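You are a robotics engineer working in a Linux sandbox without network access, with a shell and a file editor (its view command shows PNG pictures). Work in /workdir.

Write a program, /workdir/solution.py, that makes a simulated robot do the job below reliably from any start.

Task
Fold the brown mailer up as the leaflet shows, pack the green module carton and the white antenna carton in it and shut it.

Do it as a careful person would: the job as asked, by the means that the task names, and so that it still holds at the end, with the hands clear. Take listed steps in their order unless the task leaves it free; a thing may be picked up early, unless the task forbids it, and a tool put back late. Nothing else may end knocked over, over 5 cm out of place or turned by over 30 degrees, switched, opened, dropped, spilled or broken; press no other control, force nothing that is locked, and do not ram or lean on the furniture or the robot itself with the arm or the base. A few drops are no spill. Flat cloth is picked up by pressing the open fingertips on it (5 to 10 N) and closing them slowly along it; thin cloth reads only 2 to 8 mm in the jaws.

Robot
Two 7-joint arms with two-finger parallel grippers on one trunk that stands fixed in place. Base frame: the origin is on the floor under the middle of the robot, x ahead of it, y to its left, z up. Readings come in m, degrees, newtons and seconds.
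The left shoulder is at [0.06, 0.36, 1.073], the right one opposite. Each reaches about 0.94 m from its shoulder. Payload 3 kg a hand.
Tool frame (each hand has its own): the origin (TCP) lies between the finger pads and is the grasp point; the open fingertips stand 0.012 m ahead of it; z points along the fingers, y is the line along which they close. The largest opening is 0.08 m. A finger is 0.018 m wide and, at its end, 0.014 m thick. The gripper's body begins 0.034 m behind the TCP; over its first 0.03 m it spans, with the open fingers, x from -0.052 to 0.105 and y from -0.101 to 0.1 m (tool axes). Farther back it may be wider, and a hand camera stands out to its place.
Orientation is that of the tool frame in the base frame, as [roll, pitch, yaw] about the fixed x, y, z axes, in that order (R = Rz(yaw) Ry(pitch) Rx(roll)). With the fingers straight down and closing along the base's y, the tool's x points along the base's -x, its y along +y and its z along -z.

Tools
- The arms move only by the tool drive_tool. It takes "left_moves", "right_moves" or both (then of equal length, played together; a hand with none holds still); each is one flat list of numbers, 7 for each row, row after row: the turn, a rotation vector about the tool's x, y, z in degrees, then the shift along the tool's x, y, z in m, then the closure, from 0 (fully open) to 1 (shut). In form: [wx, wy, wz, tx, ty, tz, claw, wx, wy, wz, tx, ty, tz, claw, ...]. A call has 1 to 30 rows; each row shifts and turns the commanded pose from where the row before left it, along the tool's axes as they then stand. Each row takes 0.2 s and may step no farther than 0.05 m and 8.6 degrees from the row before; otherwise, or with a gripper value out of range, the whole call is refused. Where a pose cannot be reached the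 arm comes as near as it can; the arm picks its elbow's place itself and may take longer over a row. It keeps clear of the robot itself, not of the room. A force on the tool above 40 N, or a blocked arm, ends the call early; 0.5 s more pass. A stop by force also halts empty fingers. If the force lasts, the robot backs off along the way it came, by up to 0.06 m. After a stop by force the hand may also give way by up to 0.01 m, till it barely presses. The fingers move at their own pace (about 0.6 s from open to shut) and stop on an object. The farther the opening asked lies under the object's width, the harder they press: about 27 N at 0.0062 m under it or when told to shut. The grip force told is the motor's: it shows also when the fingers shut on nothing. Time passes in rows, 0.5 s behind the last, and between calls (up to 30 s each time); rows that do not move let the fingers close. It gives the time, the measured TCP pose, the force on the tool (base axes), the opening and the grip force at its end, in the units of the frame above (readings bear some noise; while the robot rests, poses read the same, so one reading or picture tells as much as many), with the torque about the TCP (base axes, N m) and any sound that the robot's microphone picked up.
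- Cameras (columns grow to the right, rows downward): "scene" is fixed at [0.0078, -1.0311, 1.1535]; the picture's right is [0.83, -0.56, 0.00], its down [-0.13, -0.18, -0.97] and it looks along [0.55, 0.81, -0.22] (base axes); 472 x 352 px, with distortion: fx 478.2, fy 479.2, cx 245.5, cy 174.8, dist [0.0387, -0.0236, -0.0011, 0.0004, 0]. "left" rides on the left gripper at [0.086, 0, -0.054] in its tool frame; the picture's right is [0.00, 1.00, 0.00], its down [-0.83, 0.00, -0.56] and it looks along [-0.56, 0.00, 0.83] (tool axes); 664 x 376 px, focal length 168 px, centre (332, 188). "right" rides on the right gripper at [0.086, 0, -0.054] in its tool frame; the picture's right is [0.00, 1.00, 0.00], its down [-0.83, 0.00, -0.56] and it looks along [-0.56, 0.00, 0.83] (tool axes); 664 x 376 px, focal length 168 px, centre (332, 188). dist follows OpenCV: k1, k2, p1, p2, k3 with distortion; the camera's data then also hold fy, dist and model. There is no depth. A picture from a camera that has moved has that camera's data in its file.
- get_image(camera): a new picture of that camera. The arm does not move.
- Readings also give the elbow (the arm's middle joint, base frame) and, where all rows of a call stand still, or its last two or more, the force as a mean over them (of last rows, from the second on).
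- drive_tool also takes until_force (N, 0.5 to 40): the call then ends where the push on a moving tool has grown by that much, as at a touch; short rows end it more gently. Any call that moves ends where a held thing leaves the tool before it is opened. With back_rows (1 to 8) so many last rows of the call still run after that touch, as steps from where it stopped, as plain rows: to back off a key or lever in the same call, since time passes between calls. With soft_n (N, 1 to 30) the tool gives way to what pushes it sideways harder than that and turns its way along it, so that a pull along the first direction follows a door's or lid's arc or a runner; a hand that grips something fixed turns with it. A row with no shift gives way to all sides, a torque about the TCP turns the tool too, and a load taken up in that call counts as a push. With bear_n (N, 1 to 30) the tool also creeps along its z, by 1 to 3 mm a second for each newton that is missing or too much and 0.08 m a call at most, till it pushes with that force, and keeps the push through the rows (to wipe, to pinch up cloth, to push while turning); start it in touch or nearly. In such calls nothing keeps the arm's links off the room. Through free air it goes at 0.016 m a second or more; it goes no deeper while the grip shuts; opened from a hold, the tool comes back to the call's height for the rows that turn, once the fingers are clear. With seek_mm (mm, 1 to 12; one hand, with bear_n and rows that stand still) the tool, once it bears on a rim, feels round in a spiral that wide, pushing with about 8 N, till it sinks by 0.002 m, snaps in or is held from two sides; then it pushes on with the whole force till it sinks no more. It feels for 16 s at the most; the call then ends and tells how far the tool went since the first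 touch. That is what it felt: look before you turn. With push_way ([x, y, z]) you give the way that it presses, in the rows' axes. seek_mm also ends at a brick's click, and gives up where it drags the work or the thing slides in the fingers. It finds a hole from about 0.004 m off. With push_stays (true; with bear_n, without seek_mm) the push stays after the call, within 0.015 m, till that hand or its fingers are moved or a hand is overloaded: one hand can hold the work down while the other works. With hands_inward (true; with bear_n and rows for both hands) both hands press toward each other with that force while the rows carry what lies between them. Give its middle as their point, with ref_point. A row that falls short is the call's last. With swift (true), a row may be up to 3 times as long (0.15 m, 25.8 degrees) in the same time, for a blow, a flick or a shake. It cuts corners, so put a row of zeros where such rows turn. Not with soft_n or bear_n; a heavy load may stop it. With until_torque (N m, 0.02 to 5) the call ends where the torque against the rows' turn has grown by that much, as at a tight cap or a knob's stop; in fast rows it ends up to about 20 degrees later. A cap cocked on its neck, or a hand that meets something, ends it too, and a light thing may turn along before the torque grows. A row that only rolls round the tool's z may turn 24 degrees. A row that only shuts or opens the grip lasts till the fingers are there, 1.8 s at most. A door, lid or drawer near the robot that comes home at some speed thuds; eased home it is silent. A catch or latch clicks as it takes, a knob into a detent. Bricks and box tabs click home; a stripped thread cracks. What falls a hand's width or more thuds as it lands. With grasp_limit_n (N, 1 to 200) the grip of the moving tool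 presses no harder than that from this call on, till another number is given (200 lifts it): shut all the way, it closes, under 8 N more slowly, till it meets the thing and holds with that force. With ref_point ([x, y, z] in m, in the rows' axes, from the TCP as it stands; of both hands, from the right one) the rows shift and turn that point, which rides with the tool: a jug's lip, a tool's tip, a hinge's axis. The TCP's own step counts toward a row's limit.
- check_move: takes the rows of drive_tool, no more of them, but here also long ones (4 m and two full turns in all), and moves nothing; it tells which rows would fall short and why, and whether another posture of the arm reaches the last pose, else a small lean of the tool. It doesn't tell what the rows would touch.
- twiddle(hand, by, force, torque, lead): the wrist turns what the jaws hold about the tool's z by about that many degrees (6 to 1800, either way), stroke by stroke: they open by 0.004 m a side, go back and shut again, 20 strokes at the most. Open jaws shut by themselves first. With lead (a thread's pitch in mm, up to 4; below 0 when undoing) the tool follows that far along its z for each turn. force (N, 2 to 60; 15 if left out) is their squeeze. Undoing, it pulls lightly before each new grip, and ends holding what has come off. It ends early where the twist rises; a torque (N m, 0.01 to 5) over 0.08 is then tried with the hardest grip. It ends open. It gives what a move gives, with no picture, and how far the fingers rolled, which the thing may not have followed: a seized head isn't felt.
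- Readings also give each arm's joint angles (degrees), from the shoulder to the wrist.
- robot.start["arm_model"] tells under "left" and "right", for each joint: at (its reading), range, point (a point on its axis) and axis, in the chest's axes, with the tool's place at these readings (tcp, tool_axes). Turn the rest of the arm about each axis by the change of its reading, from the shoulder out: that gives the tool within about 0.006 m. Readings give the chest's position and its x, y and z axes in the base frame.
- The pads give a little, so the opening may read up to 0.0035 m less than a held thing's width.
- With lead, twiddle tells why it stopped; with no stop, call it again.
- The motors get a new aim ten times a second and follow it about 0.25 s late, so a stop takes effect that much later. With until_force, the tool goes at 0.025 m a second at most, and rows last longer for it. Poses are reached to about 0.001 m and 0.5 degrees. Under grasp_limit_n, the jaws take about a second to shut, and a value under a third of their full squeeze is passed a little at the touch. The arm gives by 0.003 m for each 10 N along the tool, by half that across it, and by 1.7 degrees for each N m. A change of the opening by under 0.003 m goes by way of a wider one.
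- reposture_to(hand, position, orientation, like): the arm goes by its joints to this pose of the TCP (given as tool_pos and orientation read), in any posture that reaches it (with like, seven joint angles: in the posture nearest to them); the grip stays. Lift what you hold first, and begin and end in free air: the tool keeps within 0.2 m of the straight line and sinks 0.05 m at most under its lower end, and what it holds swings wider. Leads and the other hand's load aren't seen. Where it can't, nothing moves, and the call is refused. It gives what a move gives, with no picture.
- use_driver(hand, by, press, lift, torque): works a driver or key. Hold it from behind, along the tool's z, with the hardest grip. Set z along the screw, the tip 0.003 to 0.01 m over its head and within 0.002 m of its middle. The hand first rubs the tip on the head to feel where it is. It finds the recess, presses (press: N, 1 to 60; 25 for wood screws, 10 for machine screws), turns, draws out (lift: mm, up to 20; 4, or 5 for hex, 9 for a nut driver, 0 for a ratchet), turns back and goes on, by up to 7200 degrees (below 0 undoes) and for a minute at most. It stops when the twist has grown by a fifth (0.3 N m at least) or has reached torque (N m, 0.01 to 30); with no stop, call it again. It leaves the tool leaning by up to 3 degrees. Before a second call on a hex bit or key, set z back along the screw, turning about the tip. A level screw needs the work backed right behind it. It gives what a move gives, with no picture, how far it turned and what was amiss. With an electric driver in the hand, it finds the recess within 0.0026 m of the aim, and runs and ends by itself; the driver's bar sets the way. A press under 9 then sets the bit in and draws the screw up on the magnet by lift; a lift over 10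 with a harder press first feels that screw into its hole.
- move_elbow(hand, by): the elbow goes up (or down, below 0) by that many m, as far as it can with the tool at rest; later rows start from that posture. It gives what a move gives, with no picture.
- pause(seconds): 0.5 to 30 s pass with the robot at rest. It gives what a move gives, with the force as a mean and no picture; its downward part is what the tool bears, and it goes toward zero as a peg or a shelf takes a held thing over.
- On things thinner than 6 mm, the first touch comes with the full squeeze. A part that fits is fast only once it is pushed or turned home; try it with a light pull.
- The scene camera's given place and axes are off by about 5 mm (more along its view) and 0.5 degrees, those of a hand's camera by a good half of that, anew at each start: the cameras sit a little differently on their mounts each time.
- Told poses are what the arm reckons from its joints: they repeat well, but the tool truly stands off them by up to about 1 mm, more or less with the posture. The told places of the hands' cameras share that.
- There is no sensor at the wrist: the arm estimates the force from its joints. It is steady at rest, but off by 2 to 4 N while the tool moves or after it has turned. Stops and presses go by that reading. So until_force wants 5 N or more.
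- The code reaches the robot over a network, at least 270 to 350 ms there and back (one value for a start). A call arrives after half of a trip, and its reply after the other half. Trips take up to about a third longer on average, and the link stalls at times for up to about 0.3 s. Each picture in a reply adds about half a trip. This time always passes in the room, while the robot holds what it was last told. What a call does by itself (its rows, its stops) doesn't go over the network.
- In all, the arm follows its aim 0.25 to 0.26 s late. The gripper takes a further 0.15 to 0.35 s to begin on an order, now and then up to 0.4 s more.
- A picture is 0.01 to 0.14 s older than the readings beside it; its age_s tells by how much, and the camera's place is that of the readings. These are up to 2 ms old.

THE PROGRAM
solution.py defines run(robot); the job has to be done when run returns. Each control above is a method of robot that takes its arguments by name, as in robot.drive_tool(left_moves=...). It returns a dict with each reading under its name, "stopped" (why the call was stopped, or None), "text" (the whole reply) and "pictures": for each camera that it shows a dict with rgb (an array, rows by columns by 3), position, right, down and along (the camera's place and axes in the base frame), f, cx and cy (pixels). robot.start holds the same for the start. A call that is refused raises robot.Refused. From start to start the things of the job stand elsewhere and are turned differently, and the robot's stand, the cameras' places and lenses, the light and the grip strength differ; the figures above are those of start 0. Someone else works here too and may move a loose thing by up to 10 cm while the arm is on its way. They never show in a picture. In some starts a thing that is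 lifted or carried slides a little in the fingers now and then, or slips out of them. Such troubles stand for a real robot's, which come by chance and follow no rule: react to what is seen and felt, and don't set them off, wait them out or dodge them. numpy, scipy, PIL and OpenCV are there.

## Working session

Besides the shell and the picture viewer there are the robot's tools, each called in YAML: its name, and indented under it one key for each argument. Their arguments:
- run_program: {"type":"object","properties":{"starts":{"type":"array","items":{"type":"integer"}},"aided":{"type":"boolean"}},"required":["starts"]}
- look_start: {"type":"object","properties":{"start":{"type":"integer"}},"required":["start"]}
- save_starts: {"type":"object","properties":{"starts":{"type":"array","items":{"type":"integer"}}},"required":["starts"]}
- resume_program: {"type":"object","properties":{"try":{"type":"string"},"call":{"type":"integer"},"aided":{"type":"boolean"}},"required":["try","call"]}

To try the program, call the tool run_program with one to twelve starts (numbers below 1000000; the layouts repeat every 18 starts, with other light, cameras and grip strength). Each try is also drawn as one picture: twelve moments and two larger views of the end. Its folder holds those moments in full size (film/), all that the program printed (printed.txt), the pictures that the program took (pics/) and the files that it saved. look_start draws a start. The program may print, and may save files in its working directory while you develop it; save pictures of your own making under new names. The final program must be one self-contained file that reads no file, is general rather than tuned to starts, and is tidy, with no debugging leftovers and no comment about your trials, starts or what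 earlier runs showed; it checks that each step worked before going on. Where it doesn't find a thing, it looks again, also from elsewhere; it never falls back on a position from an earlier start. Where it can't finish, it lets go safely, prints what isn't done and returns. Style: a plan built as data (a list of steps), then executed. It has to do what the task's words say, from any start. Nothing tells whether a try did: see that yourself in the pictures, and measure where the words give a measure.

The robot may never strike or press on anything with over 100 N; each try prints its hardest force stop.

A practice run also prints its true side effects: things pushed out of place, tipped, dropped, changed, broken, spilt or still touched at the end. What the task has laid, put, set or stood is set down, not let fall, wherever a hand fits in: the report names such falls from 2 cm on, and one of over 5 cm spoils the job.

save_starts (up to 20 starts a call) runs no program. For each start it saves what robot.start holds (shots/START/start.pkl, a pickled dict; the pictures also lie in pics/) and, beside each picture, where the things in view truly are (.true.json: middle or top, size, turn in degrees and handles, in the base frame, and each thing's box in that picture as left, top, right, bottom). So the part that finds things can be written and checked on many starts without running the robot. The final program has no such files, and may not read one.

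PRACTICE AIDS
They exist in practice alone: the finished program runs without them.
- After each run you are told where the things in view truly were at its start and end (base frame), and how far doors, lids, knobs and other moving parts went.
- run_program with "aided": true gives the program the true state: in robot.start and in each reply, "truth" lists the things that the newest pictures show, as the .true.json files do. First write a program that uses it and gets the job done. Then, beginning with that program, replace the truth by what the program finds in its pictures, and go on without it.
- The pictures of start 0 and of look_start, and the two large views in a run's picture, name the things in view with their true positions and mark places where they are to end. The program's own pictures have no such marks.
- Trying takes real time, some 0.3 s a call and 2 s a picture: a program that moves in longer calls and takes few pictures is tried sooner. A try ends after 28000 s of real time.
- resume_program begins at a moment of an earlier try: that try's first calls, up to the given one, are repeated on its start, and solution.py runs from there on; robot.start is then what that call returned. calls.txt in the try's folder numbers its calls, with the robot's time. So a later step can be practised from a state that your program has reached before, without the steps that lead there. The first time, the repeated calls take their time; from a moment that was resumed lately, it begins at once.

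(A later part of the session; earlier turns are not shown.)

```bash
cd /workdir && cat src/10_arms.py src/20_shape.py
```

```text
"""Fold the brown mailer, pack the two cartons and shut it.

Lengths are in mm and angles in degrees. The box frame has its origin on the table under
the middle of the mailer's floor, u to the right, v toward the lid and z up. A hand is +1
(right) or -1 (left). A way point is [x, y, z, yaw, lean x, lean y, opening]: the middle
between the fingertips, the turn about the fingers (at 0 the hand's camera is on the side of
the robot or of the box's front), the lean of the hand from upright, and the jaws' opening.
"""
import re
from collections import namedtuple
from contextlib import suppress

import cv2
import numpy as np
from scipy import ndimage, optimize, spatial
from scipy.spatial.transform import Rotation

HANDS = {1: "right", -1: "left"}
RIGHT, LEFT = 1, -1
TABLE = 740.0
TIP = 12.0
DOWN = np.diag([-1.0, 1.0, -1.0])


class Trouble(Exception):
    """A step did not work."""


def cos(angle):
    return np.cos(np.radians(angle))


def sin(angle):
    return np.sin(np.radians(angle))


def vec(*values):
    return np.array(values, float)


def wrap(angle, about=0.0, period=360.0):
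    return (angle - about + period / 2) % period - period / 2 + about


def turn(*rotation_vector):
    return cv2.Rodrigues(np.radians(vec(*rotation_vector)))[0]


def span(first, last, step=5.0):
    """Values from first to last, both included, at most a step apart."""
    return np.linspace(first, last, int(np.ceil(abs(last - first) / step)) + 1)


def tool_axes(way):
    return turn(-way[5], way[4], 0) @ turn(0, 0, way[3]) @ DOWN


def angles_of(axes):
    slant = np.hypot(*axes[:2, 2])
    lean = -axes[:2, 2] / max(slant, 1e-9) * np.degrees(np.arctan2(slant, -axes[2, 2]))
    upright = turn(-lean[1], lean[0], 0).T @ axes @ DOWN
    return np.r_[np.degrees(np.arctan2(upright[1, 0], upright[0, 0])), lean]


def mirrored(side, way):
    return vec(*way) * [side, 1, 1, side, side, 1, 1]


def mirrored_base(hand, way):
    return vec(*way) * [1, hand, 1, hand, 1, hand, 1]


def raised(way, by):
    return vec(*way) + [0, 0, by, 0, 0, 0, 0]


class Frame:
    """A frame on the table; its heading is the direction of its v axis."""

    def __init__(self, x, y, heading):
        self.origin = vec(x, y, TABLE)
        self.heading = heading
        self.pose = vec(x, y, heading)
        self.axes = turn(0, 0, heading - 90)

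    def point(self, points):
        return self.origin + np.asarray(points, float) @ self.axes.T

    def to_base(self, way):
        lean = self.axes[:2, :2] @ way[4:6]
        return np.r_[self.point(way[:3]), way[3] + self.heading, lean, way[6]]

    def to_local(self, way):
        lean = way[4:6] @ self.axes[:2, :2]
        return np.r_[(way[:3] - self.origin) @ self.axes, way[3] - self.heading, lean, way[6]]


class Arms:
    """Drives the hands through way points of the base frame."""

    def __init__(self, robot):
        self.robot = robot
        self.clicks = 0
        self.reading = robot.pause(seconds=0.5)
        self.aim = {hand: self.felt(hand) for hand in HANDS}

    def felt(self, hand):
        """The way point at which the hand really is."""
        name = HANDS[hand]
        axes = Rotation.from_euler("xyz", self.reading[name + "_orientation"], degrees=True).as_matrix()
        yaw, *lean = angles_of(axes)
        tip = 1000 * vec(*self.reading[name + "_tool_pos"]) + TIP * axes[:, 2]
        return np.r_[tip, wrap(yaw, 80 * hand), lean, 1000 * self.reading[name + "_grip_width"]]

    def load(self, hand):
        return np.linalg.norm(self.reading[HANDS[hand] + "_force"])

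    @staticmethod
    def row(first, second):
        a, b = tool_axes(first), tool_axes(second)
        shift = second[:3] - TIP * b[:, 2] - first[:3] + TIP * a[:, 2]
        rotation = Rotation.from_matrix(a.T @ b).as_rotvec(degrees=True)
        return [*rotation, *(a.T @ shift / 1000), np.clip(1 - second[6] / 80, 0, 1)]

    def move(self, paths, step=40.0):
        """Play equally long lists of way points, one for each hand that moves."""
        dense = {hand: [self.aim[hand]] for hand in paths}
        for ways in zip(*paths.values()):
            legs = {}
            for hand, way in zip(paths, ways):
                legs[hand] = np.r_[way[:3], wrap(way[3], 80 * hand), way[4:]] - dense[hand][-1]
            count = int(np.ceil(max(
                max(np.linalg.norm(leg[:3]) / step, (abs(leg[3]) + np.hypot(*leg[4:6])) / 8, 0.5)
                for leg in legs.values())))
            for hand, leg in legs.items():
                dense[hand] += list(dense[hand][-1] + np.outer(np.arange(1, count + 1) / count, leg))
        total = len(next(iter(dense.values()))) - 1
        for first in range(0, total, 30):
            self.drive({hand: ways[first:first + 31] for hand, ways in dense.items()})

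    def drive(self, paths, patience=2):
        moves = {HANDS[hand] + "_moves": [float(x) for a, b in zip(ways, ways[1:]) for x in self.row(a, b)]
                 for hand, ways in paths.items()}
        self.reading = self.robot.drive_tool(**moves)
        self.clicks += self.reading["text"].count("click")
        for hand, ways in paths.items():
            self.aim[hand] = ways[-1]
        reasons = [line for line in self.reading["text"].split("\n") if "out of reach" in line]
        if self.reading["stopped"]:
            reasons.append(self.reading["stopped"])
        if any(np.linalg.norm((self.felt(hand) - self.aim[hand])[:6]) > 14 for hand in paths):
            reasons.append("a hand was held back")
        if not reasons:
            return
        wanted, self.aim = self.aim, {hand: np.r_[self.felt(hand)[:6], self.aim[hand][6]] for hand in HANDS}
        # Card that merely shifts between the jaws is reported as lost, too.
        shifted = re.search(r"row (\d+) \((\w+) hand\): the held thing left", reasons[0])
        if not (shifted and patience and self.reading[shifted[2] + "_grip_width"] > 0.001):
            raise Trouble(reasons[0])
        rows = range(int(shifted[1]), len(next(iter(paths.values()))))
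        self.drive({hand: [self.aim[hand]] + [paths[hand][row] if hand in paths else wanted[hand] for row in rows]
                    for hand in HANDS}, patience - 1)

    def settle(self, hand):
        """Take up the drift between the aim and a hand that is in free air."""
        self.aim[hand] = np.r_[self.felt(hand)[:3], self.aim[hand][3:]]

    def reposture(self, hand, way, like):
        """Go by the joints to a way point in free air, unless the arm already stands much like that."""
        name = HANDS[hand]
        there = np.linalg.norm(self.aim[hand][:3] - way[:3]) < 1
        if there and np.abs(vec(*self.reading[name + "_joint angles"]) - like).max() < 15:
            return
        axes = tool_axes(way)
        self.reading = self.robot.reposture_to(
            hand=name, position=((way[:3] - TIP * axes[:, 2]) / 1000).tolist(), like=list(like),
            orientation=Rotation.from_matrix(axes).as_euler("xyz", degrees=True).tolist())
        self.aim[hand] = np.r_[way[:6], self.aim[hand][6]]


# The mailer's creases and edges when it lies flat.
CARD = 3.0
FLOOR_U, FLOOR_V = 98.3, 61.5
WALL, LID, TUCK = 62.5, 119.5, 57.8
EAR_U, WING_U = 94.5, 87.0
OUTER, RIDGE, INNER = 63.1, 6.8, 59.3
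SIDE = OUTER + RIDGE + INNER
BLANK_MIDDLE, BLANK_RADIUS = 55.0, 257.0
RIM = CARD + OUTER
CARTONS = {"green": (72.0, 46.0, 18.0), "white": (96.0, 30.0, 18.0)}


def whole(*half):
    return [*half, *[(-u, v) for u, v in reversed(half)]]


def list_panels():
    """Each panel's parent, a point of its crease, the way out from there, and its outline."""
    lid_v, tuck_v, ridge_u = FLOOR_V + WALL, FLOOR_V + WALL + LID, FLOOR_U + OUTER
    inner_u = ridge_u + RIDGE
    panels = {
        "floor": (None, (0, 0), (0, 1), whole((FLOOR_U, -FLOOR_V), (FLOOR_U, FLOOR_V))),
        "front": ("floor", (0, -FLOOR_V), (0, -1), whole((EAR_U, -lid_v), (EAR_U, -FLOOR_V))),
        "back": ("floor", (0, FLOOR_V), (0, 1), whole((EAR_U, FLOOR_V), (EAR_U, lid_v))),
        "lid": ("back", (0, lid_v), (0, 1), whole((WING_U + 1, lid_v), (WING_U + 1, tuck_v))),
        "tuck": ("lid", (0, tuck_v), (0, 1), whole((83, tuck_v), (83, 282), (77.5, 296), (64, tuck_v + TUCK))),
    }
    ear = [(EAR_U, 64), (152.5, 64), (152.5, 107), (130, 119.3), (EAR_U, 122)]
    wing = [(WING_U, 126), (102.5, 132), (117, 142.5), (130, 158.5), (141, 177.5), (141.5, 219.5), (WING_U, 238)]
    end = [(228.7, -56), (228.7, -46), (232, -44), (232, -22), (228.7, -20)]
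    inner = [(inner_u, -59), *end, *[(u, -v) for u, v in reversed(end)], (inner_u, 59)]
    for side in HANDS:
        for name, parent, crease, outline in (
                ("front ear", "front", EAR_U, [(u, -v) for u, v in reversed(ear)]),
                ("back ear", "back", EAR_U, ear),
                ("wing", "lid", WING_U, wing),
                ("outer", "floor", FLOOR_U, [(FLOOR_U, -62), (ridge_u, -63), (ridge_u, 63), (FLOOR_U, 62)]),
                ("ridge", ("outer", side), ridge_u, [(ridge_u, -59), (inner_u, -59), (inner_u, 59), (ridge_u, 59)]),
                ("inner", ("ridge", side), inner_u, inner)):
            panels[name, side] = (parent, (side * crease, 0), (side, 0), [(side * u, v) for u, v in outline[::side]])
    return panels


class Shape:
    """Hinged slabs of one colour, known by spots along their edges. A pose is (x, y, heading)."""

    def __init__(self, colour, panels, thickness, pitch):
        self.colour, self.panels, self.thickness = colour, panels, thickness
        self.owners, spots = [], []
        for index, (*_, outline) in enumerate(panels.values()):
            corners = np.array(outline, float)
            for a, b in zip(corners, np.roll(corners, -1, 0)):
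                length = np.linalg.norm(b - a)
                along = (b - a) / length
                for distance in span(1, length - 1, pitch):
                    for face in (-1, 1):
                        self.owners.append(index)
                        spots.append([(*(a + distance * along), face * thickness / 2), (along[1], -along[0], 0), (0, 0, face)])
        self.owners, self.flat = np.array(self.owners), np.array(spots)

    def placements(self, pose, bends):
        """For each panel, the turn and shift that take it from the flat drawing to its place."""
        frame = Frame(*pose)
        placed = {None: (frame.axes, frame.point((0, 0, self.thickness / 2)))}
        for name, (parent, crease, outward, _) in self.panels.items():
            axes, origin = placed[parent]
            bend = turn(*bends.get(name, 0) * vec(outward[1], -outward[0], 0))
            crease = vec(*crease, 0)
            placed[name] = axes @ bend, origin + axes @ (crease - bend @ crease)
        return [placed[name] for name in self.panels]

    def spots(self, pose, bends):
        """The spots in the base frame, and the normals of the rim and the face that meet at each."""
        axes, origins = (np.array(part)[self.owners] for part in zip(*self.placements(pose, bends)))
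        points, rims, faces = np.einsum("nij,nkj->kni", axes, self.flat)
        return points + origins, rims, faces


PANELS = list_panels()
MAILER = Shape("brown", PANELS, CARD, 9)
CARTON_SHAPES = {
    colour: Shape(colour, {"body": (None, (0, 0), (0, 1), whole((wide / 2, -long / 2), (wide / 2, long / 2)))}, high, 4)
    for colour, (long, wide, high) in CARTONS.items()}
```

```bash
cd /workdir && cat src/30_eyes.py src/40_card.py
```

```text
CAMERAS = ("left", "right", "scene")
CELL = 4.0
GRID = np.stack(np.meshgrid(np.arange(180, 1000, CELL), np.arange(-680, 680, CELL), [TABLE], indexing="ij"), -1)[:, :, 0]
# From these clarities on, a carton counts as glimpsed or as plainly seen.
GLIMPSED, PLAIN = 0.5, 0.68
Sighting = namedtuple("Sighting", "clarity pose")


def sample(image, pixels, outside=np.nan):
    """The image's values at pixels (column, row), of which there is a list or a table."""
    table = np.float32(pixels).reshape(len(pixels), -1, 2)
    return cv2.remap(image, table, None, cv2.INTER_LINEAR, borderValue=outside).reshape(pixels.shape[:-1])


def ramp(values, low, high):
    return np.float32(np.clip((values - low) / (high - low), 0, 1))


class Camera:
    """What is learnt about a camera: how it sees the table's colour and how it sits on its mount."""

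    def __init__(self, play):
        self.play = play * vec(0.3, 0.3, 0.3, 3, 3, 3)
        self.mount = np.zeros(6)
        self.cast = None


class View:
    """A picture, as maps from 0 to 1 of how much each pixel looks like the table or a thing."""

    def __init__(self, picture, camera):
        self.camera = camera
        self.focal, self.centre = vec(picture["f"], picture.get("fy", picture["f"])), vec(picture["cx"], picture["cy"])
        self.told = 1000 * vec(*picture["position"]), np.array([picture[key] for key in ("right", "down", "along")]).T
        rgb = np.float32(picture["rgb"])
        if "dist" in picture:
            lens = np.vstack([np.c_[np.diag(self.focal), self.centre], (0, 0, 1)])
            rgb = cv2.undistort(rgb, lens, vec(*picture["dist"]))
        red, green, blue = np.moveaxis(np.log(cv2.GaussianBlur(rgb, (0, 0), 0.7) + 4), -1, 0)
        warmth, tint = red - blue, green - (red + blue) / 2
        if camera.cast is None:
            bluest = warmth < np.percentile(warmth, 5) + 0.1
            camera.cast = np.median(warmth[bluest]), np.median(tint[bluest])
        warmth, tint = warmth - camera.cast[0], tint - camera.cast[1]
        self.table = ramp(np.hypot(warmth, 1.5 * tint), 0.2, 0.1)
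        self.card = ramp(warmth, 0.5, 0.62)
        self.maps = {"brown": np.float32(np.interp(warmth, [0, 0.8], [0, 1])), "green": ramp(tint, 0, 0.26),
                     "white": ramp(warmth, 0, 0.24) * ramp(warmth, 0.6, 0.48)}
        self.light = green - np.average(green, weights=self.table + 1e-6)

    def stand(self):
        position, axes = self.told
        return position + axes @ self.camera.mount[3:], axes @ turn(*self.camera.mount[:3])

    def project(self, points):
        """The pixels of points and the pixels per mm there; points too near fall far off the picture."""
        position, axes = self.stand()
        local = (points - position) @ axes
        depth = np.maximum(local[..., 2:], 10)
        pixels = np.where(depth > 10, self.centre - 0.5 + self.focal * local[..., :2] / depth, -9999)
        return pixels, self.focal[0] / depth[..., 0]

    def at(self, image, points, outside=0.0):
        return sample(image, self.project(points)[0], outside)

    def silhouette(self, shape, points):
        pixels = self.project(points)[0]
        mask = np.zeros(self.table.shape, np.uint8)
        for index in range(len(shape.panels)):
            own = pixels[(shape.owners == index) & (pixels[:, 0] > -9999)]
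            if len(own) > 2:
                cv2.fillConvexPoly(mask, cv2.convexHull(np.int32(8 * own)), 1, shift=3)
        return mask

    def contrast(self, shape, pose, image):
        """From 0 to 1, how well a map fills a thing's silhouette while table or card lie all round it."""
        points = shape.spots(pose, {})[0]
        scale = max(self.project(points.mean(0))[1], 1)
        beyond = ndimage.distance_transform_edt(np.pad(self.silhouette(shape, points), 30) == 0) / scale
        inside, ring = np.pad(image, 30)[beyond == 0], np.pad(self.table + self.card, 30)[(beyond > 3) & (beyond < 7)]
        return min(inside.mean() / 0.6, 1) * ring.mean() if len(inside) and len(ring) else 0

    def edges(self, shape, spots, reach):
        """Which spots should be on the silhouette, the way out from them, and how far out it is seen."""
        points, rims, faces = spots
        pixels, scale = self.project(points)
        sight = self.stand()[0] - points
        along = self.project(points + np.cross(faces, rims))[0] - pixels
        normals = along[:, ::-1] * [1, -1] / (np.linalg.norm(along, axis=1, keepdims=True) + 1e-9)
        normals *= np.sign(np.sum(normals * (self.project(points + rims + faces)[0] - pixels), 1, keepdims=True))
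        covered = sample(np.float32(self.silhouette(shape, points)), pixels[:, None] + normals[:, None] * [[2.5], [5]], 1)
        chosen = np.flatnonzero((np.sum(sight * rims, 1) * np.sum(sight * faces, 1) < 0) & (covered.max(1) < 0.2))
        if not len(chosen):
            return chosen, normals[chosen], np.zeros(0)
        offsets = np.outer(np.maximum(scale[chosen], 1), np.arange(-reach - 2, reach + 2.1, 0.5))
        profiles = sample(self.maps[shape.colour], pixels[chosen, None] + offsets[..., None] * normals[chosen, None])
        windows = np.lib.stride_tricks.sliding_window_view(profiles, 9, axis=1)
        inner, outer = windows[..., 0], windows[..., -1]
        steepness = np.where((inner > 0.7) & (outer < np.minimum(inner - 0.25, 0.6)), windows[..., 3] - windows[..., 5], 0)
        rows, best = np.arange(len(chosen)), np.nan_to_num(steepness).argmax(1)
        drops = np.maximum(-np.diff(windows[rows, best]), 1e-6)
        seen = offsets[rows, best] + (offsets[:, 1] - offsets[:, 0]) * (drops @ np.arange(0.5, 8)) / drops.sum(1)
        return chosen, normals[chosen], np.where(steepness[rows, best] > 0.08, seen, np.nan)


def fit(views, shape, pose, bends, loose=(), cameras=()):
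    """Fit a pose, the loose bends and the given cameras' mounts to the silhouettes' edges.

    Returns the pose, all bends and the share of the silhouette that is seen where it should be.
    """
    first = np.r_[pose, [bends[name] for name in loose], np.zeros(6 * len(cameras))]
    play = np.concatenate([[100, 100, 50], np.full(len(loose), 4.0), *[camera.play / 3 for camera in cameras]])

    def unpack(values):
        values = first + values * play
        for camera, mount in zip(cameras, values[3 + len(loose):].reshape(-1, 6)):
            camera.mount = mount
        return values[:3], {**bends, **dict(zip(loose, values[3:]))}

    def misses(values, matches):
        points = shape.spots(*unpack(values))[0]
        return np.concatenate([(np.sum(view.project(points[chosen])[0] * normals, 1) - goals) / noise
                               for view, (chosen, normals, goals, noise) in zip(views, matches)])

    def costs(values, matches, slack):
        miss = np.nan_to_num(misses(values, matches))
        return np.r_[np.sign(miss) * slack * np.sqrt(np.log1p((miss / slack) ** 2)), values]

    values = np.zeros(len(first))
    for reach in (8, 5, 3, 2):
        spots, matches = shape.spots(*unpack(values)), []
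        for view in views:
            chosen, normals, seen = view.edges(shape, spots, reach)
            pixels, scale = view.project(spots[0][chosen])
            matches.append((chosen, normals, np.sum(pixels * normals, 1) + seen, np.hypot(0.4, scale)))
        values = optimize.least_squares(costs, values, args=(matches, reach / 2), method="lm", max_nfev=200).x
    return *unpack(values), np.mean(np.r_[np.abs(misses(values, matches)) < 2, 0])


def search(views, bends, pose, reach, swing):
    """The pose, within reach and swing of the given one, at which the mailer covers the most card."""
    shifts = np.stack(np.meshgrid(span(-reach, reach, 12), span(-reach, reach, 12), [0]), -1).reshape(-1, 1, 3)
    found = []
    for heading in pose[2] + span(-swing, swing, 5):
        points, rims, _ = MAILER.spots((*pose[:2], heading), bends)
        points = (points - 3 * rims)[::12] + shifts
        scores = sum(view.at(view.card - view.table, points).sum(1) for view in views)
        found.append((scores.max(), *(pose[:2] + shifts[scores.argmax(), 0, :2]), wrap(heading)))
    return vec(*max(found)[1:])


def scan(views, pose, bends, name):
    """The bend of one crease that explains the silhouettes best; where they don't tell, the given one."""
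    gains = [view.card - view.table - 0.1 for view in views]

    def score(angle):
        points = MAILER.spots(pose, {**bends, name: angle})[0]
        explained = sum(gain[view.silhouette(MAILER, points) > 0].sum() / view.project(points.mean(0))[1] ** 2
                        for view, gain in zip(views, gains))
        return explained - 2 * abs(angle - bends[name])

    return max(np.r_[bends[name], np.arange(-40, 125, 5)], key=score)


def follow(views, pose, bends, doubtful):
    """The mailer's pose and bends now. Creases that are flat or latched square count as fixed."""
    def settled(place):
        angles, loose = bends, [name for name in bends if name in doubtful or bends[name] not in (0, 90)]
        for _ in range(2 if doubtful else 1):
            angles = dict(angles)
            for name in doubtful:
                angles[name] = scan(views, place, {**angles, name: bends[name]}, name)
            place, angles, share = fit(views, MAILER, place, angles, loose)
        return place, angles, share

    best = settled(pose)
    for enough, swing in ((0.5, 45), (0.3, 180)):
        if best[2] < enough:
            best = max(best, settled(search(views, bends, pose, 132, swing)), key=lambda found: found[2])
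    if best[2] < 0.25:
        raise Trouble("the mailer is not seen as it should be")
    return best[:2]


def spot_carton(views, colour, allowed=True):
    """The likeliest sighting of a carton that lies on one of the allowed cells."""
    length, width, height = CARTONS[colour]
    tops = [view.maps[colour] * (ramp(view.light, 0.05, 0.3) if colour == "white" else 1) for view in views]
    top = sum(view.at(image - view.table - view.card, GRID + [0, 0, height]) for view, image in zip(views, tops))
    ground = np.max([view.at(view.table + view.card, GRID) for view in views], 0)
    offsets = np.stack(np.mgrid[-18:19, -18:19], -1) * CELL
    headings, scores = np.arange(0, 180, 10), []
    for heading in headings:
        beyond = (np.abs(offsets @ turn(0, 0, heading)[:2, :2]) - [length / 2, width / 2]).max(-1)
        inside, ring = (np.float32(mask / mask.sum()) for mask in (beyond < 0, (beyond > 5) & (beyond < 16)))
        scores.append(cv2.filter2D(top / len(views), -1, inside - ring) + cv2.filter2D(ground, -1, 2 * ring - inside))
    best, turned = np.max(scores, 0), headings[np.argmax(scores, 0)]
    peaks = sorted(zip(*np.nonzero(allowed & (best == ndimage.maximum_filter(best, 15)))), key=lambda cell: -best[cell])
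    shape, sightings = CARTON_SHAPES[colour], [Sighting(0, None)]
    for cell in peaks[:3]:
        pose, _, share = fit(views, shape, vec(*GRID[cell][:2], turned[cell]), {})
        if np.linalg.norm(pose[:2] - GRID[cell][:2]) < 15:
            contrast = max(view.contrast(shape, pose, image) for view, image in zip(views, tops))
            sightings.append(Sighting(np.sqrt(contrast * share), pose))
    return max(sightings, key=lambda sighting: sighting.clarity)


def carton_among(view, places, colour):
    """Whether a good part of a carton's top is seen at these cells inside the mailer."""
    green = view.at(view.maps["green"], places)
    light = view.at(view.light, places)
    white = (1 - view.at(view.card, places, 1)) * (light > np.median(light) + 0.2)
    found = green > 0.6 if colour == "green" else (white > 0.5) & ~ndimage.binary_dilation(green > 0.6, iterations=2)
    return found.sum() * CELL ** 2 > 0.3 * np.prod(CARTONS[colour][:2])


def distances(places, points):
    """How far each place lies from the nearest of the points, seen from above."""
    return spatial.cKDTree(points[:, :2]).query(places[..., :2])[0]


def room_on_table(views, things):
    """For each cell, how far it is to the table's edge or to anything but the given loose things."""
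    free = np.uint8(sum(view.at(view.table, GRID) for view in views) > 0.9)
    for shape, pose in things:
        cells = (shape.spots(pose, {})[0] - GRID[0, 0])[:, 1::-1] / CELL
        for index in range(len(shape.panels)):
            outline = cv2.convexHull(np.int32(np.round(cells[shape.owners == index])))
            cv2.fillConvexPoly(free, outline, 1)
            cv2.polylines(free, [outline], True, 1, int(3 + 2 * shape.thickness / CELL))
    return CELL * ndimage.distance_transform_edt(np.pad(cv2.medianBlur(free, 3), 1))[1:-1, 1:-1]


class Flap:
    """A flap's plane of motion: r runs outward from its crease, z up from the table."""

    def __init__(self, crease, outward, length):
        self.crease, self.outward, self.length = vec(*crease), vec(*outward), length
        self.yaw = np.degrees(np.arctan2(outward[0], -outward[1]))

    def way(self, r, z, lean=0.0, yaw=0.0, gap=0.0):
        return np.r_[self.crease + r * self.outward, z, self.yaw + yaw, lean * self.outward, gap]

    def behind(self, angle, radius, aside=0.0):
        """A point of the flap's outside and the normal there; aside runs along u or v."""
        outward, along = np.r_[self.outward, 0], np.r_[np.abs(self.outward[::-1]), 0]
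        return outside(np.r_[self.crease, CARD / 2] + aside * along, outward, vec(0, 0, 1), angle, radius)


def outside(hinge, flat, square, angle, radius):
    """A point and the normal on the outside of a panel that turns from flat toward square."""
    normal = sin(angle) * flat - cos(angle) * square
    return hinge + radius * (cos(angle) * flat + sin(angle) * square) + CARD / 2 * normal, normal


def box_axes(way):
    """The tool's axes at a way point of the box frame."""
    return tool_axes(way + [0, 0, 0, 90, 0, 0, 0])


def stance(axes):
    """The yaw and leans of the box frame's way point that has these axes."""
    return angles_of(axes) - [90, 0, 0]


def touching(spot, yaw, lean_u, lean_v):
    """The way point at which the shut fingertips touch a panel at a spot (point, normal)."""
    point, normal = spot
    way = vec(*point, yaw, lean_u, lean_v, 0)
    axes = box_axes(way)
    way[:3] += normal * (np.abs(normal @ axes[:, :2]) @ [9, 14])
    return way


def blend(*keys, step=5.0):
    """Rows of numbers that run evenly through the keys, a step apart at most."""
    keys = np.array(keys, float)
    legs = [np.linspace(a, b, int(np.ceil(np.abs(b - a).max() / step)) + 1)[1:] for a, b in zip(keys, keys[1:])]
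    return np.vstack([keys[0], *legs])
```

```bash
cd /workdir && sed -n 1,380p src/50_job.py
```

```text
REST = (560, -300, TABLE + 170, 90, 0, -20, 80)
REST_POSTURE = (3, 8, 0, 136, 31, 41, -112)
OUTLOOKS = [(590, -190, TABLE + 150, 145, 0, 0, 80), (430, -230, TABLE + 250, 0, 0, 0, 80)]
SIDE_OUTLOOKS = [(450, -330, TABLE + 220, 0, 0, 0, 80), (600, -330, TABLE + 190, 90, 0, 0, 80)]
LEEWAY = (25, 40, 8)
FRONT_FLAP = Flap((58, -FLOOR_V), (0, -1), WALL)
BACK_FLAP = Flap((0, FLOOR_V), (0, 1), WALL)
SIDE_FLAP = Flap((FLOOR_U, 0), (1, 0), SIDE)
# Where parts of the hands come down near the table while they fold, in the box frame.
HANDS_ROOM = np.array([(u, v, 0) for v, far in ((-250, 90), (-180, 90), (-110, 290), (-15, 385), (15, 385), (100, 250))
                       for u in span(-far, far, 20)])


def shoulder(hand):
    return vec(60, -360 * hand)


class Job:
    def __init__(self, robot):
        self.robot = robot
        self.arms = Arms(robot)
        self.cameras = {name: Camera(2 if name == "scene" else 1) for name in CAMERAS}
        self.box = self.work = self.room = None
        self.bends = {name: 0.0 for name in PANELS}
        self.cartons = {}
        self.holds = {}
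        self.carried = {}

    # Looking.

    def look(self, *names):
        return [View(self.robot.get_image(camera=name)["pictures"][name], self.cameras[name]) for name in names or CAMERAS]

    def look_round(self):
        """Pictures of the whole table, taken by both hands from several sides."""
        views = []
        for way in OUTLOOKS:
            self.arms.move({hand: [mirrored_base(hand, way)] for hand in HANDS})
            views += self.look("left", "right")
        self.rest(LEFT, RIGHT)
        return views + self.look()

    def locate(self, *doubtful):
        """Look where the mailer is and how it is bent; tells how far it has moved."""
        before = self.box.pose
        pose, self.bends = follow(self.look(), before, self.bends, doubtful)
        self.box = Frame(*pose)
        return np.linalg.norm((pose - before) * [1, 1, 2])

    def off_place(self, x, y, heading):
        """Whether the mailer is farther than this from the work place."""
        return np.any(np.abs(self.box.pose - self.work.pose)[:2] > (x, y)) or abs(wrap(self.box.heading)) > heading

    def expect(self, name, likely, least):
        """Check by sight that a crease is bent far enough."""
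        self.bends[name] = likely
        self.locate(name)
        if self.bends[name] < least:
            raise Trouble(f"the panel stands at {self.bends[name]:.0f} degrees")

    def expect_square(self, name, least):
        self.expect(name, 92, least)
        self.bends[name] = 90

    # Moves in the box frame.

    def go(self, hand, *ways, step=40.0):
        self.go_both({hand: ways}, step)

    def go_both(self, paths, step=40.0):
        self.arms.move({hand: [self.box.to_base(vec(*way)) for way in ways] for hand, ways in paths.items()}, step)

    def aim(self, hand):
        return self.box.to_local(self.arms.aim[hand])

    def felt(self, hand):
        return self.box.to_local(self.arms.felt(hand))

    def approach(self, ways):
        """Go to way points beside the mailer and follow it, should it have been moved meanwhile."""
        for _ in range(2):
            self.go_both({hand: [way] for hand, way in ways.items()})
            if self.holds or self.locate() < 8:
                return
            if self.off_place(*LEEWAY):
                break
        raise Trouble("the mailer does not stay in its place")

    def hop(self, hand, way, height=110.0):
        """Go up, across and down to a way point."""
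        up, over = self.aim(hand), vec(*way)
        over[2] = max(over[2] + 14, height)
        if up[2] < height:
            self.go(hand, raised(up, height - up[2]))
        self.approach({hand: over})
        self.go(hand, raised(way, 14), raised(way, 4), way)
        self.arms.settle(hand)

    def shift(self, hand, u=0.0, v=0.0, z=0.0, step=40.0):
        self.go(hand, self.aim(hand) + [u, v, z, 0, 0, 0, 0], step=step)

    def grip(self, hand, gap):
        self.arms.move({hand: [np.r_[self.arms.aim[hand][:6], gap]]})
        return self.arms.felt(hand)[6]

    def seize(self, hand, width, what):
        if not -3.5 < self.grip(hand, 0) - width < 3 or self.arms.felt(hand)[6] < 1:
            raise Trouble(f"the {what} is not in the jaws")

    def let_go(self, hand, gap=60.0, back=45.0):
        self.grip(hand, gap)
        way = self.arms.aim[hand].copy()
        way[:3] -= back * tool_axes(way)[:, 2]
        self.arms.move({hand: [way]}, 15)
        self.holds.pop(hand, None)

    def gate(self, hand, way):
        """The way point by which a hand passes the upright lid on its way in or out."""
        return np.r_[210 * hand, np.clip(way[1], -62, -20), 110, way[3:5], 0, way[6]]

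    def rest(self, *hands):
        """Take hands off the mailer and out to their own sides, from where their cameras see the work."""
        paths = {}
        for hand in hands:
            if self.holds.get(hand) == "flat":
                self.shift(hand, z=15, step=6)
            elif hand in self.holds:
                self.let_go(hand, 46)
            self.holds.pop(hand, None)
            up, way = self.arms.aim[hand].copy(), mirrored_base(hand, REST)
            if np.abs(up - way).max() > 1:
                up[2] = max(up[2], TABLE + 110)
                local = self.box and self.box.to_local(up)
                inside = self.bends["back"] > 60 and local[0] * hand < 180 and local[1] < 30
                paths[hand] = [up, self.box.to_base(self.gate(hand, local)) if inside else up, way]
        if paths:
            self.arms.move(paths)
        for hand in paths:
            self.arms.reposture(hand, paths[hand][-1], REST_POSTURE)

    def recover(self, doubtful, holder_first):
        """Set down what is carried, let go of the mailer, draw back and look again."""
        if self.box is None:
            return
        for hand, grasp in list(self.carried.items()):
            if self.arms.felt(hand)[6] > 12:
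                self.shift(hand, z=max(100 - self.aim(hand)[2], 0), step=15)
                self.arms.move({hand: [raised(grasp, 95)]}, 20)
                self.set_down(hand, self.box.to_local(grasp))
            self.carried.pop(hand, None)
        for hand in sorted(HANDS, key=lambda hand: hand in self.holds, reverse=holder_first):
            if np.hypot(*self.aim(hand)[:2]) < 260 and hand not in self.holds:
                gap = self.arms.aim[hand][6]
                self.let_go(hand, 30 if self.grip(hand, gap) > gap + 1 else gap)
            self.rest(hand)
        self.locate(*doubtful)
        if self.off_place(*LEEWAY) and self.bends["front"] > 66 and self.bends["lid"] < 15:
            self.fetch_back()

    # Holding the mailer.

    def press(self, hand, u, v, yaw, lean_u, lean_v, depth, gap=0.0):
        """Hold the blank down with the fingertips."""
        way = touching((vec(u, v, CARD), vec(0, 0, 1)), yaw, lean_u, lean_v) + [0, 0, 0, 0, 0, 0, gap]
        self.hop(hand, raised(way, 8), 50)
        self.holds[hand] = "flat"
        self.go(hand, raised(way, -depth), step=2)

    def hold_flat(self, hand):
        """Press the side wall, while it still lies flat, on the table."""
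        if self.holds.get(hand) != "flat":
            self.rest(hand)
            self.press(hand, 190 * hand, 0, 90 * hand, 22 * hand, 0, depth=8, gap=66)
        self.rest(-hand)

    def hold_wall(self, hand, wall):
        """Pinch the front wall, which sets it upright, or the finished side wall, and bear on it."""
        way, width, short = {"front wall": ((50, -FLOOR_V, 45, 90, 30, 0, 30), CARD, 8),
                             "side wall": ((95, -38, 47, 0, 0, -8, 30), RIDGE + CARD, 0)}[wall]
        if self.holds.get(hand) != wall:
            self.rest(LEFT, RIGHT)
            self.go(hand, self.gate(hand, mirrored(hand, way)))
            self.hop(hand, mirrored(hand, way) + [0, -short, 0, 0, 0, 0, 30], 85)
            self.holds[hand] = wall
            self.go(hand, mirrored(hand, way), step=4)
            self.seize(hand, width, wall)
            self.shift(hand, z=-5, step=2)

    def fetch_back(self):
        """Draw a mailer whose walls stand back to the work place."""
        hand = RIGHT if self.box.pose[1] < 0 else LEFT
        self.hold_wall(hand, "side wall" if self.bends["inner", hand] == 90 else "front wall")
        held, first = raised(self.aim(hand), 6), (*self.box.pose[:2], wrap(self.box.heading))
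        self.arms.move({hand: [Frame(*pose).to_base(held) for pose in blend(first, self.work.pose)]})
        self.box = self.work
        self.rest(hand)
        self.locate()

    # Handling the cartons.

    def open_table(self):
        """The cells on which a carton can lie outside the mailer."""
        return (self.room > 0) & np.any(np.abs((GRID - self.box.origin) @ self.box.axes)[..., :2] > (FLOOR_U, FLOOR_V), -1)

    def find_carton(self, colour):
        """Look for a carton from where the hands rest and, till it is plainly seen, from other places."""
        best = spot_carton(self.look(), colour, self.open_table())
        for hand in sorted(HANDS, key=lambda hand: hand * self.cartons[colour][1]):
            for way in (mirrored_base(hand, way) for way in SIDE_OUTLOOKS):
                if best.clarity < PLAIN:
                    self.arms.move({hand: [way]})
                    below = self.open_table() & (distances(GRID, way[None]) < 240)
                    best = max(best, spot_carton(self.look(HANDS[hand]), colour, below), key=lambda seen: seen.clarity)
            self.rest(hand)
        return best

    def pick(self, colour, pose):
        """Take a carton up by its long sides; tells with which hand."""
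        hand, width = RIGHT if pose[1] < 0 else LEFT, CARTONS[colour][1]

        def grasping(x, y, heading):
            away = vec(x, y) - shoulder(hand)
            lean = -away / np.linalg.norm(away) * np.clip((np.linalg.norm(away) - 750) / 4, 0, 24)
            return vec(x, y, TABLE + 6, wrap(heading, 50 * hand, 180), *lean, width + 22)

        self.arms.move({hand: [raised(grasping(*pose), 100)]})
        for _ in range(3):
            self.arms.move({hand: [raised(grasping(*pose), 40)]}, 25)
            before = pose
            clarity, pose = spot_carton(self.look(HANDS[hand]), colour, distances(GRID, before[None]) < 35)
            if clarity < PLAIN - 0.05:
                raise Trouble(f"the {colour} carton is not under the hand")
            if np.linalg.norm(pose[:2] - before[:2]) < 6 and abs(wrap(pose[2] - before[2], 0, 180)) < 8:
                break
        else:
            raise Trouble(f"the {colour} carton does not stay in its place")
        grasp = grasping(*pose)
        grasp[3] = wrap(grasp[3], self.arms.aim[hand][3], 180)
        self.arms.settle(hand)
        self.arms.move({hand: [raised(grasp, 20), grasp]}, 7)
        self.seize(hand, width, f"{colour} carton")
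        self.carried[hand] = np.r_[grasp[:6], 0]
        self.shift(hand, z=18, step=9)
        return hand

    def set_down(self, hand, place):
        """Lower the carried carton till it stands, open the jaws and rise."""
        self.go(hand, raised(place, 36), raised(place, 24), step=15)
        self.arms.settle(hand)
        for height in (16, 10, 5, 1, -1.5):
            self.go(hand, raised(place, height), step=2)
            if self.felt(hand)[2] - self.aim(hand)[2] > 2:
                break
        width = self.felt(hand)[6]
        self.grip(hand, width + 12)
        del self.carried[hand]
        self.shift(hand, z=100, step=15)
        if width < 12:
            raise Trouble("the carton has slipped out of the jaws")

    def is_packed(self, colour, hand):
        """Look into the mailer from above."""
        self.go(hand, (20 * hand, 0, 115, 0, 0, 0, 80))
        view, = self.look(HANDS[hand])
        floor = np.stack(np.meshgrid(span(-84, 84, CELL), span(-52, 56, CELL), [CARD + CARTONS[colour][2]]), -1)[:, :, 0]
        self.shift(hand, u=260 * hand)
        self.rest(hand)
        return carton_among(view, self.box.point(floor), colour)

    # The steps.

    def survey(self):
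        self.rest(LEFT, RIGHT)
        views = self.look_round()
        pose = fit(views, MAILER, search(views[2:], self.bends, vec(560, 0, 0), 288, 180), self.bends)[0]
        pose, _, share = fit(views, MAILER, pose, self.bends, cameras=list(self.cameras.values()))
        sightings = {colour: spot_carton(views, colour) for colour in CARTONS}
        if share < 0.6 or any(sighting.clarity < GLIMPSED for sighting in sightings.values()):
            for camera in self.cameras.values():
                camera.mount = np.zeros(6)
            raise Trouble("the mailer or a carton is not seen")
        self.box = Frame(*pose)
        self.cartons = {colour: sighting.pose for colour, sighting in sightings.items()}
        self.room = room_on_table(views[:-1], [(MAILER, pose), *zip(CARTON_SHAPES.values(), self.cartons.values())])
        behind = GRID[(self.room == 0) & (GRID[..., 0] > 600)]
        places = np.c_[np.arange(470, 410, -5) + BLANK_MIDDLE, np.zeros(12)]
        roomy = np.r_[distances(places[:-1], behind) > BLANK_RADIUS + 12, True]
        self.work = Frame(places[roomy][0, 0] - BLANK_MIDDLE, 0, 0)

    def slide_path(self, heading):
        """Frames that take the blank's middle to the work place and then turn it to the heading."""
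        first, last = (frame.point((0, BLANK_MIDDLE, 0))[:2] for frame in (self.box, self.work))
        keys = (*first, wrap(self.box.heading)), (*last, wrap(self.box.heading)), (*last, heading)
        return [Frame(x - BLANK_MIDDLE * cos(a), y - BLANK_MIDDLE * sin(a), a) for x, y, a in blend(*np.array(keys) * [1, 1, 2.5], step=9) / [1, 1, 2.5]]

    def clear_room(self):
        """Set cartons aside that lie where the blank or the hands have to pass."""
        frames = self.slide_path(0) if self.bends["front"] < 10 else [self.box]
        busy = np.vstack([MAILER.spots(frame.pose, self.bends)[0][::4] for frame in frames] + [frames[-1].point(HANDS_ROOM)])
        views = self.look()
        for colour in CARTONS:
            clarity, pose = spot_carton(views, colour, self.open_table())
            if clarity < PLAIN and distances(pose if clarity > GLIMPSED else self.cartons[colour], busy) < 58:
                clarity, pose = self.find_carton(colour)
            if clarity < PLAIN:
                continue
            self.cartons[colour] = pose
            if distances(pose, busy) > 58:
                continue
            others = np.array([other for name, other in self.cartons.items() if name != colour])
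            reach = np.linalg.norm(GRID[..., :2] - shoulder(RIGHT if pose[1] < 0 else LEFT), axis=-1)
            spare = np.min([distances(GRID, busy) - 60, self.room - 56, distances(GRID, others) - 120, 740 - reach, reach - 330], 0)
            merit = np.minimum(spare, 15) - np.linalg.norm(GRID[..., :2] - pose[:2], axis=-1) / 30
            x, y, _ = GRID[np.unravel_index(merit.argmax(), merit.shape)]
            hand = self.pick(colour, pose)
            place = vec(x, y, TABLE + 6, 0, 0, 0, 0)
            self.arms.move({hand: [raised(place, 18)]}, 20)
            self.set_down(hand, self.box.to_local(place))
            self.cartons[colour] = vec(x, y, 0)
            self.rest(hand)

    def slide(self, height):
        """Move the blank with a fingertip in either notch between ear and wing; tells if they got there."""
        heading, before = wrap(self.box.heading), self.box.origin
        # The blank lags a few degrees behind the fingers.
        side, goal = (1, -np.clip(heading, -3.5, 3.5)) if abs(heading) < 100 else (-1, 86 * np.sign(heading))
        wide, loose = ({hand: mirrored(side * hand, (u, v, height, 90, 0, 0, 0)) for hand in HANDS}
                       for u, v in ((146, 139), (136, 137)))
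        self.approach({hand: raised(wide[hand], 60) for hand in HANDS})
        if np.linalg.norm(self.box.origin - before) > 15:
            raise Trouble("the blank has been moved")
        self.go_both({hand: [raised(wide[hand], 16), raised(wide[hand], 5)] for hand in HANDS})
        for hand in HANDS:
            self.arms.settle(hand)
        frames, arrived = self.slide_path(goal), True
        try:
            self.go_both({hand: [wide[hand], loose[hand]] for hand in HANDS}, 2)
            self.arms.move({hand: [frame.to_base(loose[hand]) for frame in frames] for hand in HANDS})
        except Trouble:
            arrived = False
        self.box = min(frames, key=lambda frame: sum(
            np.linalg.norm((frame.to_base(loose[hand]) - self.arms.aim[hand])[:3]) for hand in HANDS))
        self.go_both({hand: [raised(loose[hand], 1), raised(wide[hand], 12), raised(wide[hand], 40)] for hand in HANDS}, 8)
        self.rest(LEFT, RIGHT)
        self.locate()
        return arrived

    def square_up(self):
        """Slide the blank to the work place; fingertips that catch on the table go higher the next time."""
        height = CARD / 2
        for _ in range(7):
            if not self.off_place(14, 25, 5):
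                return
            height = np.clip(height + (-0.3 if self.slide(height) else 0.4), 0.8, 2.4)
        raise Trouble("the blank does not follow the fingers")

    def lift_edge(self, hand, flap, hold):
        """Lift a flat flap by friction on its edge, so that it stays a little off the table."""
        length = flap.length

        def corner(r, z):
            return flap.way(r + 9, z + 0.3, -2)

        def stuck():
            return ((self.felt(hand) - self.aim(hand))[:2]) @ flap.outward

        self.hop(hand, corner(length - 29, 9), 60)
        self.go(hand, corner(length - 29, 0.5), step=1.2)
        table = self.felt(hand)[2] - CARD + 0.2
        self.holds[hand] = "flat"
        self.press(-hand, *hold, depth=10)
        del self.holds[hand]
        self.go(hand, corner(length - 29, 8), corner(length + 7, 8), corner(length + 7, 3), step=8)
        z, slack = table + 1.0, 2.0
        self.go(hand, corner(length + 7, z), step=0.8)
        for r in np.arange(length + 5, length - 12, -1.2):
            z = max(z + 0.6 * (table + 0.6 - self.felt(hand)[2]), table - 0.3)
            self.go(hand, corner(r, z), step=1.5)
            slack = min(slack, stuck())
            if stuck() - slack > 2:
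```

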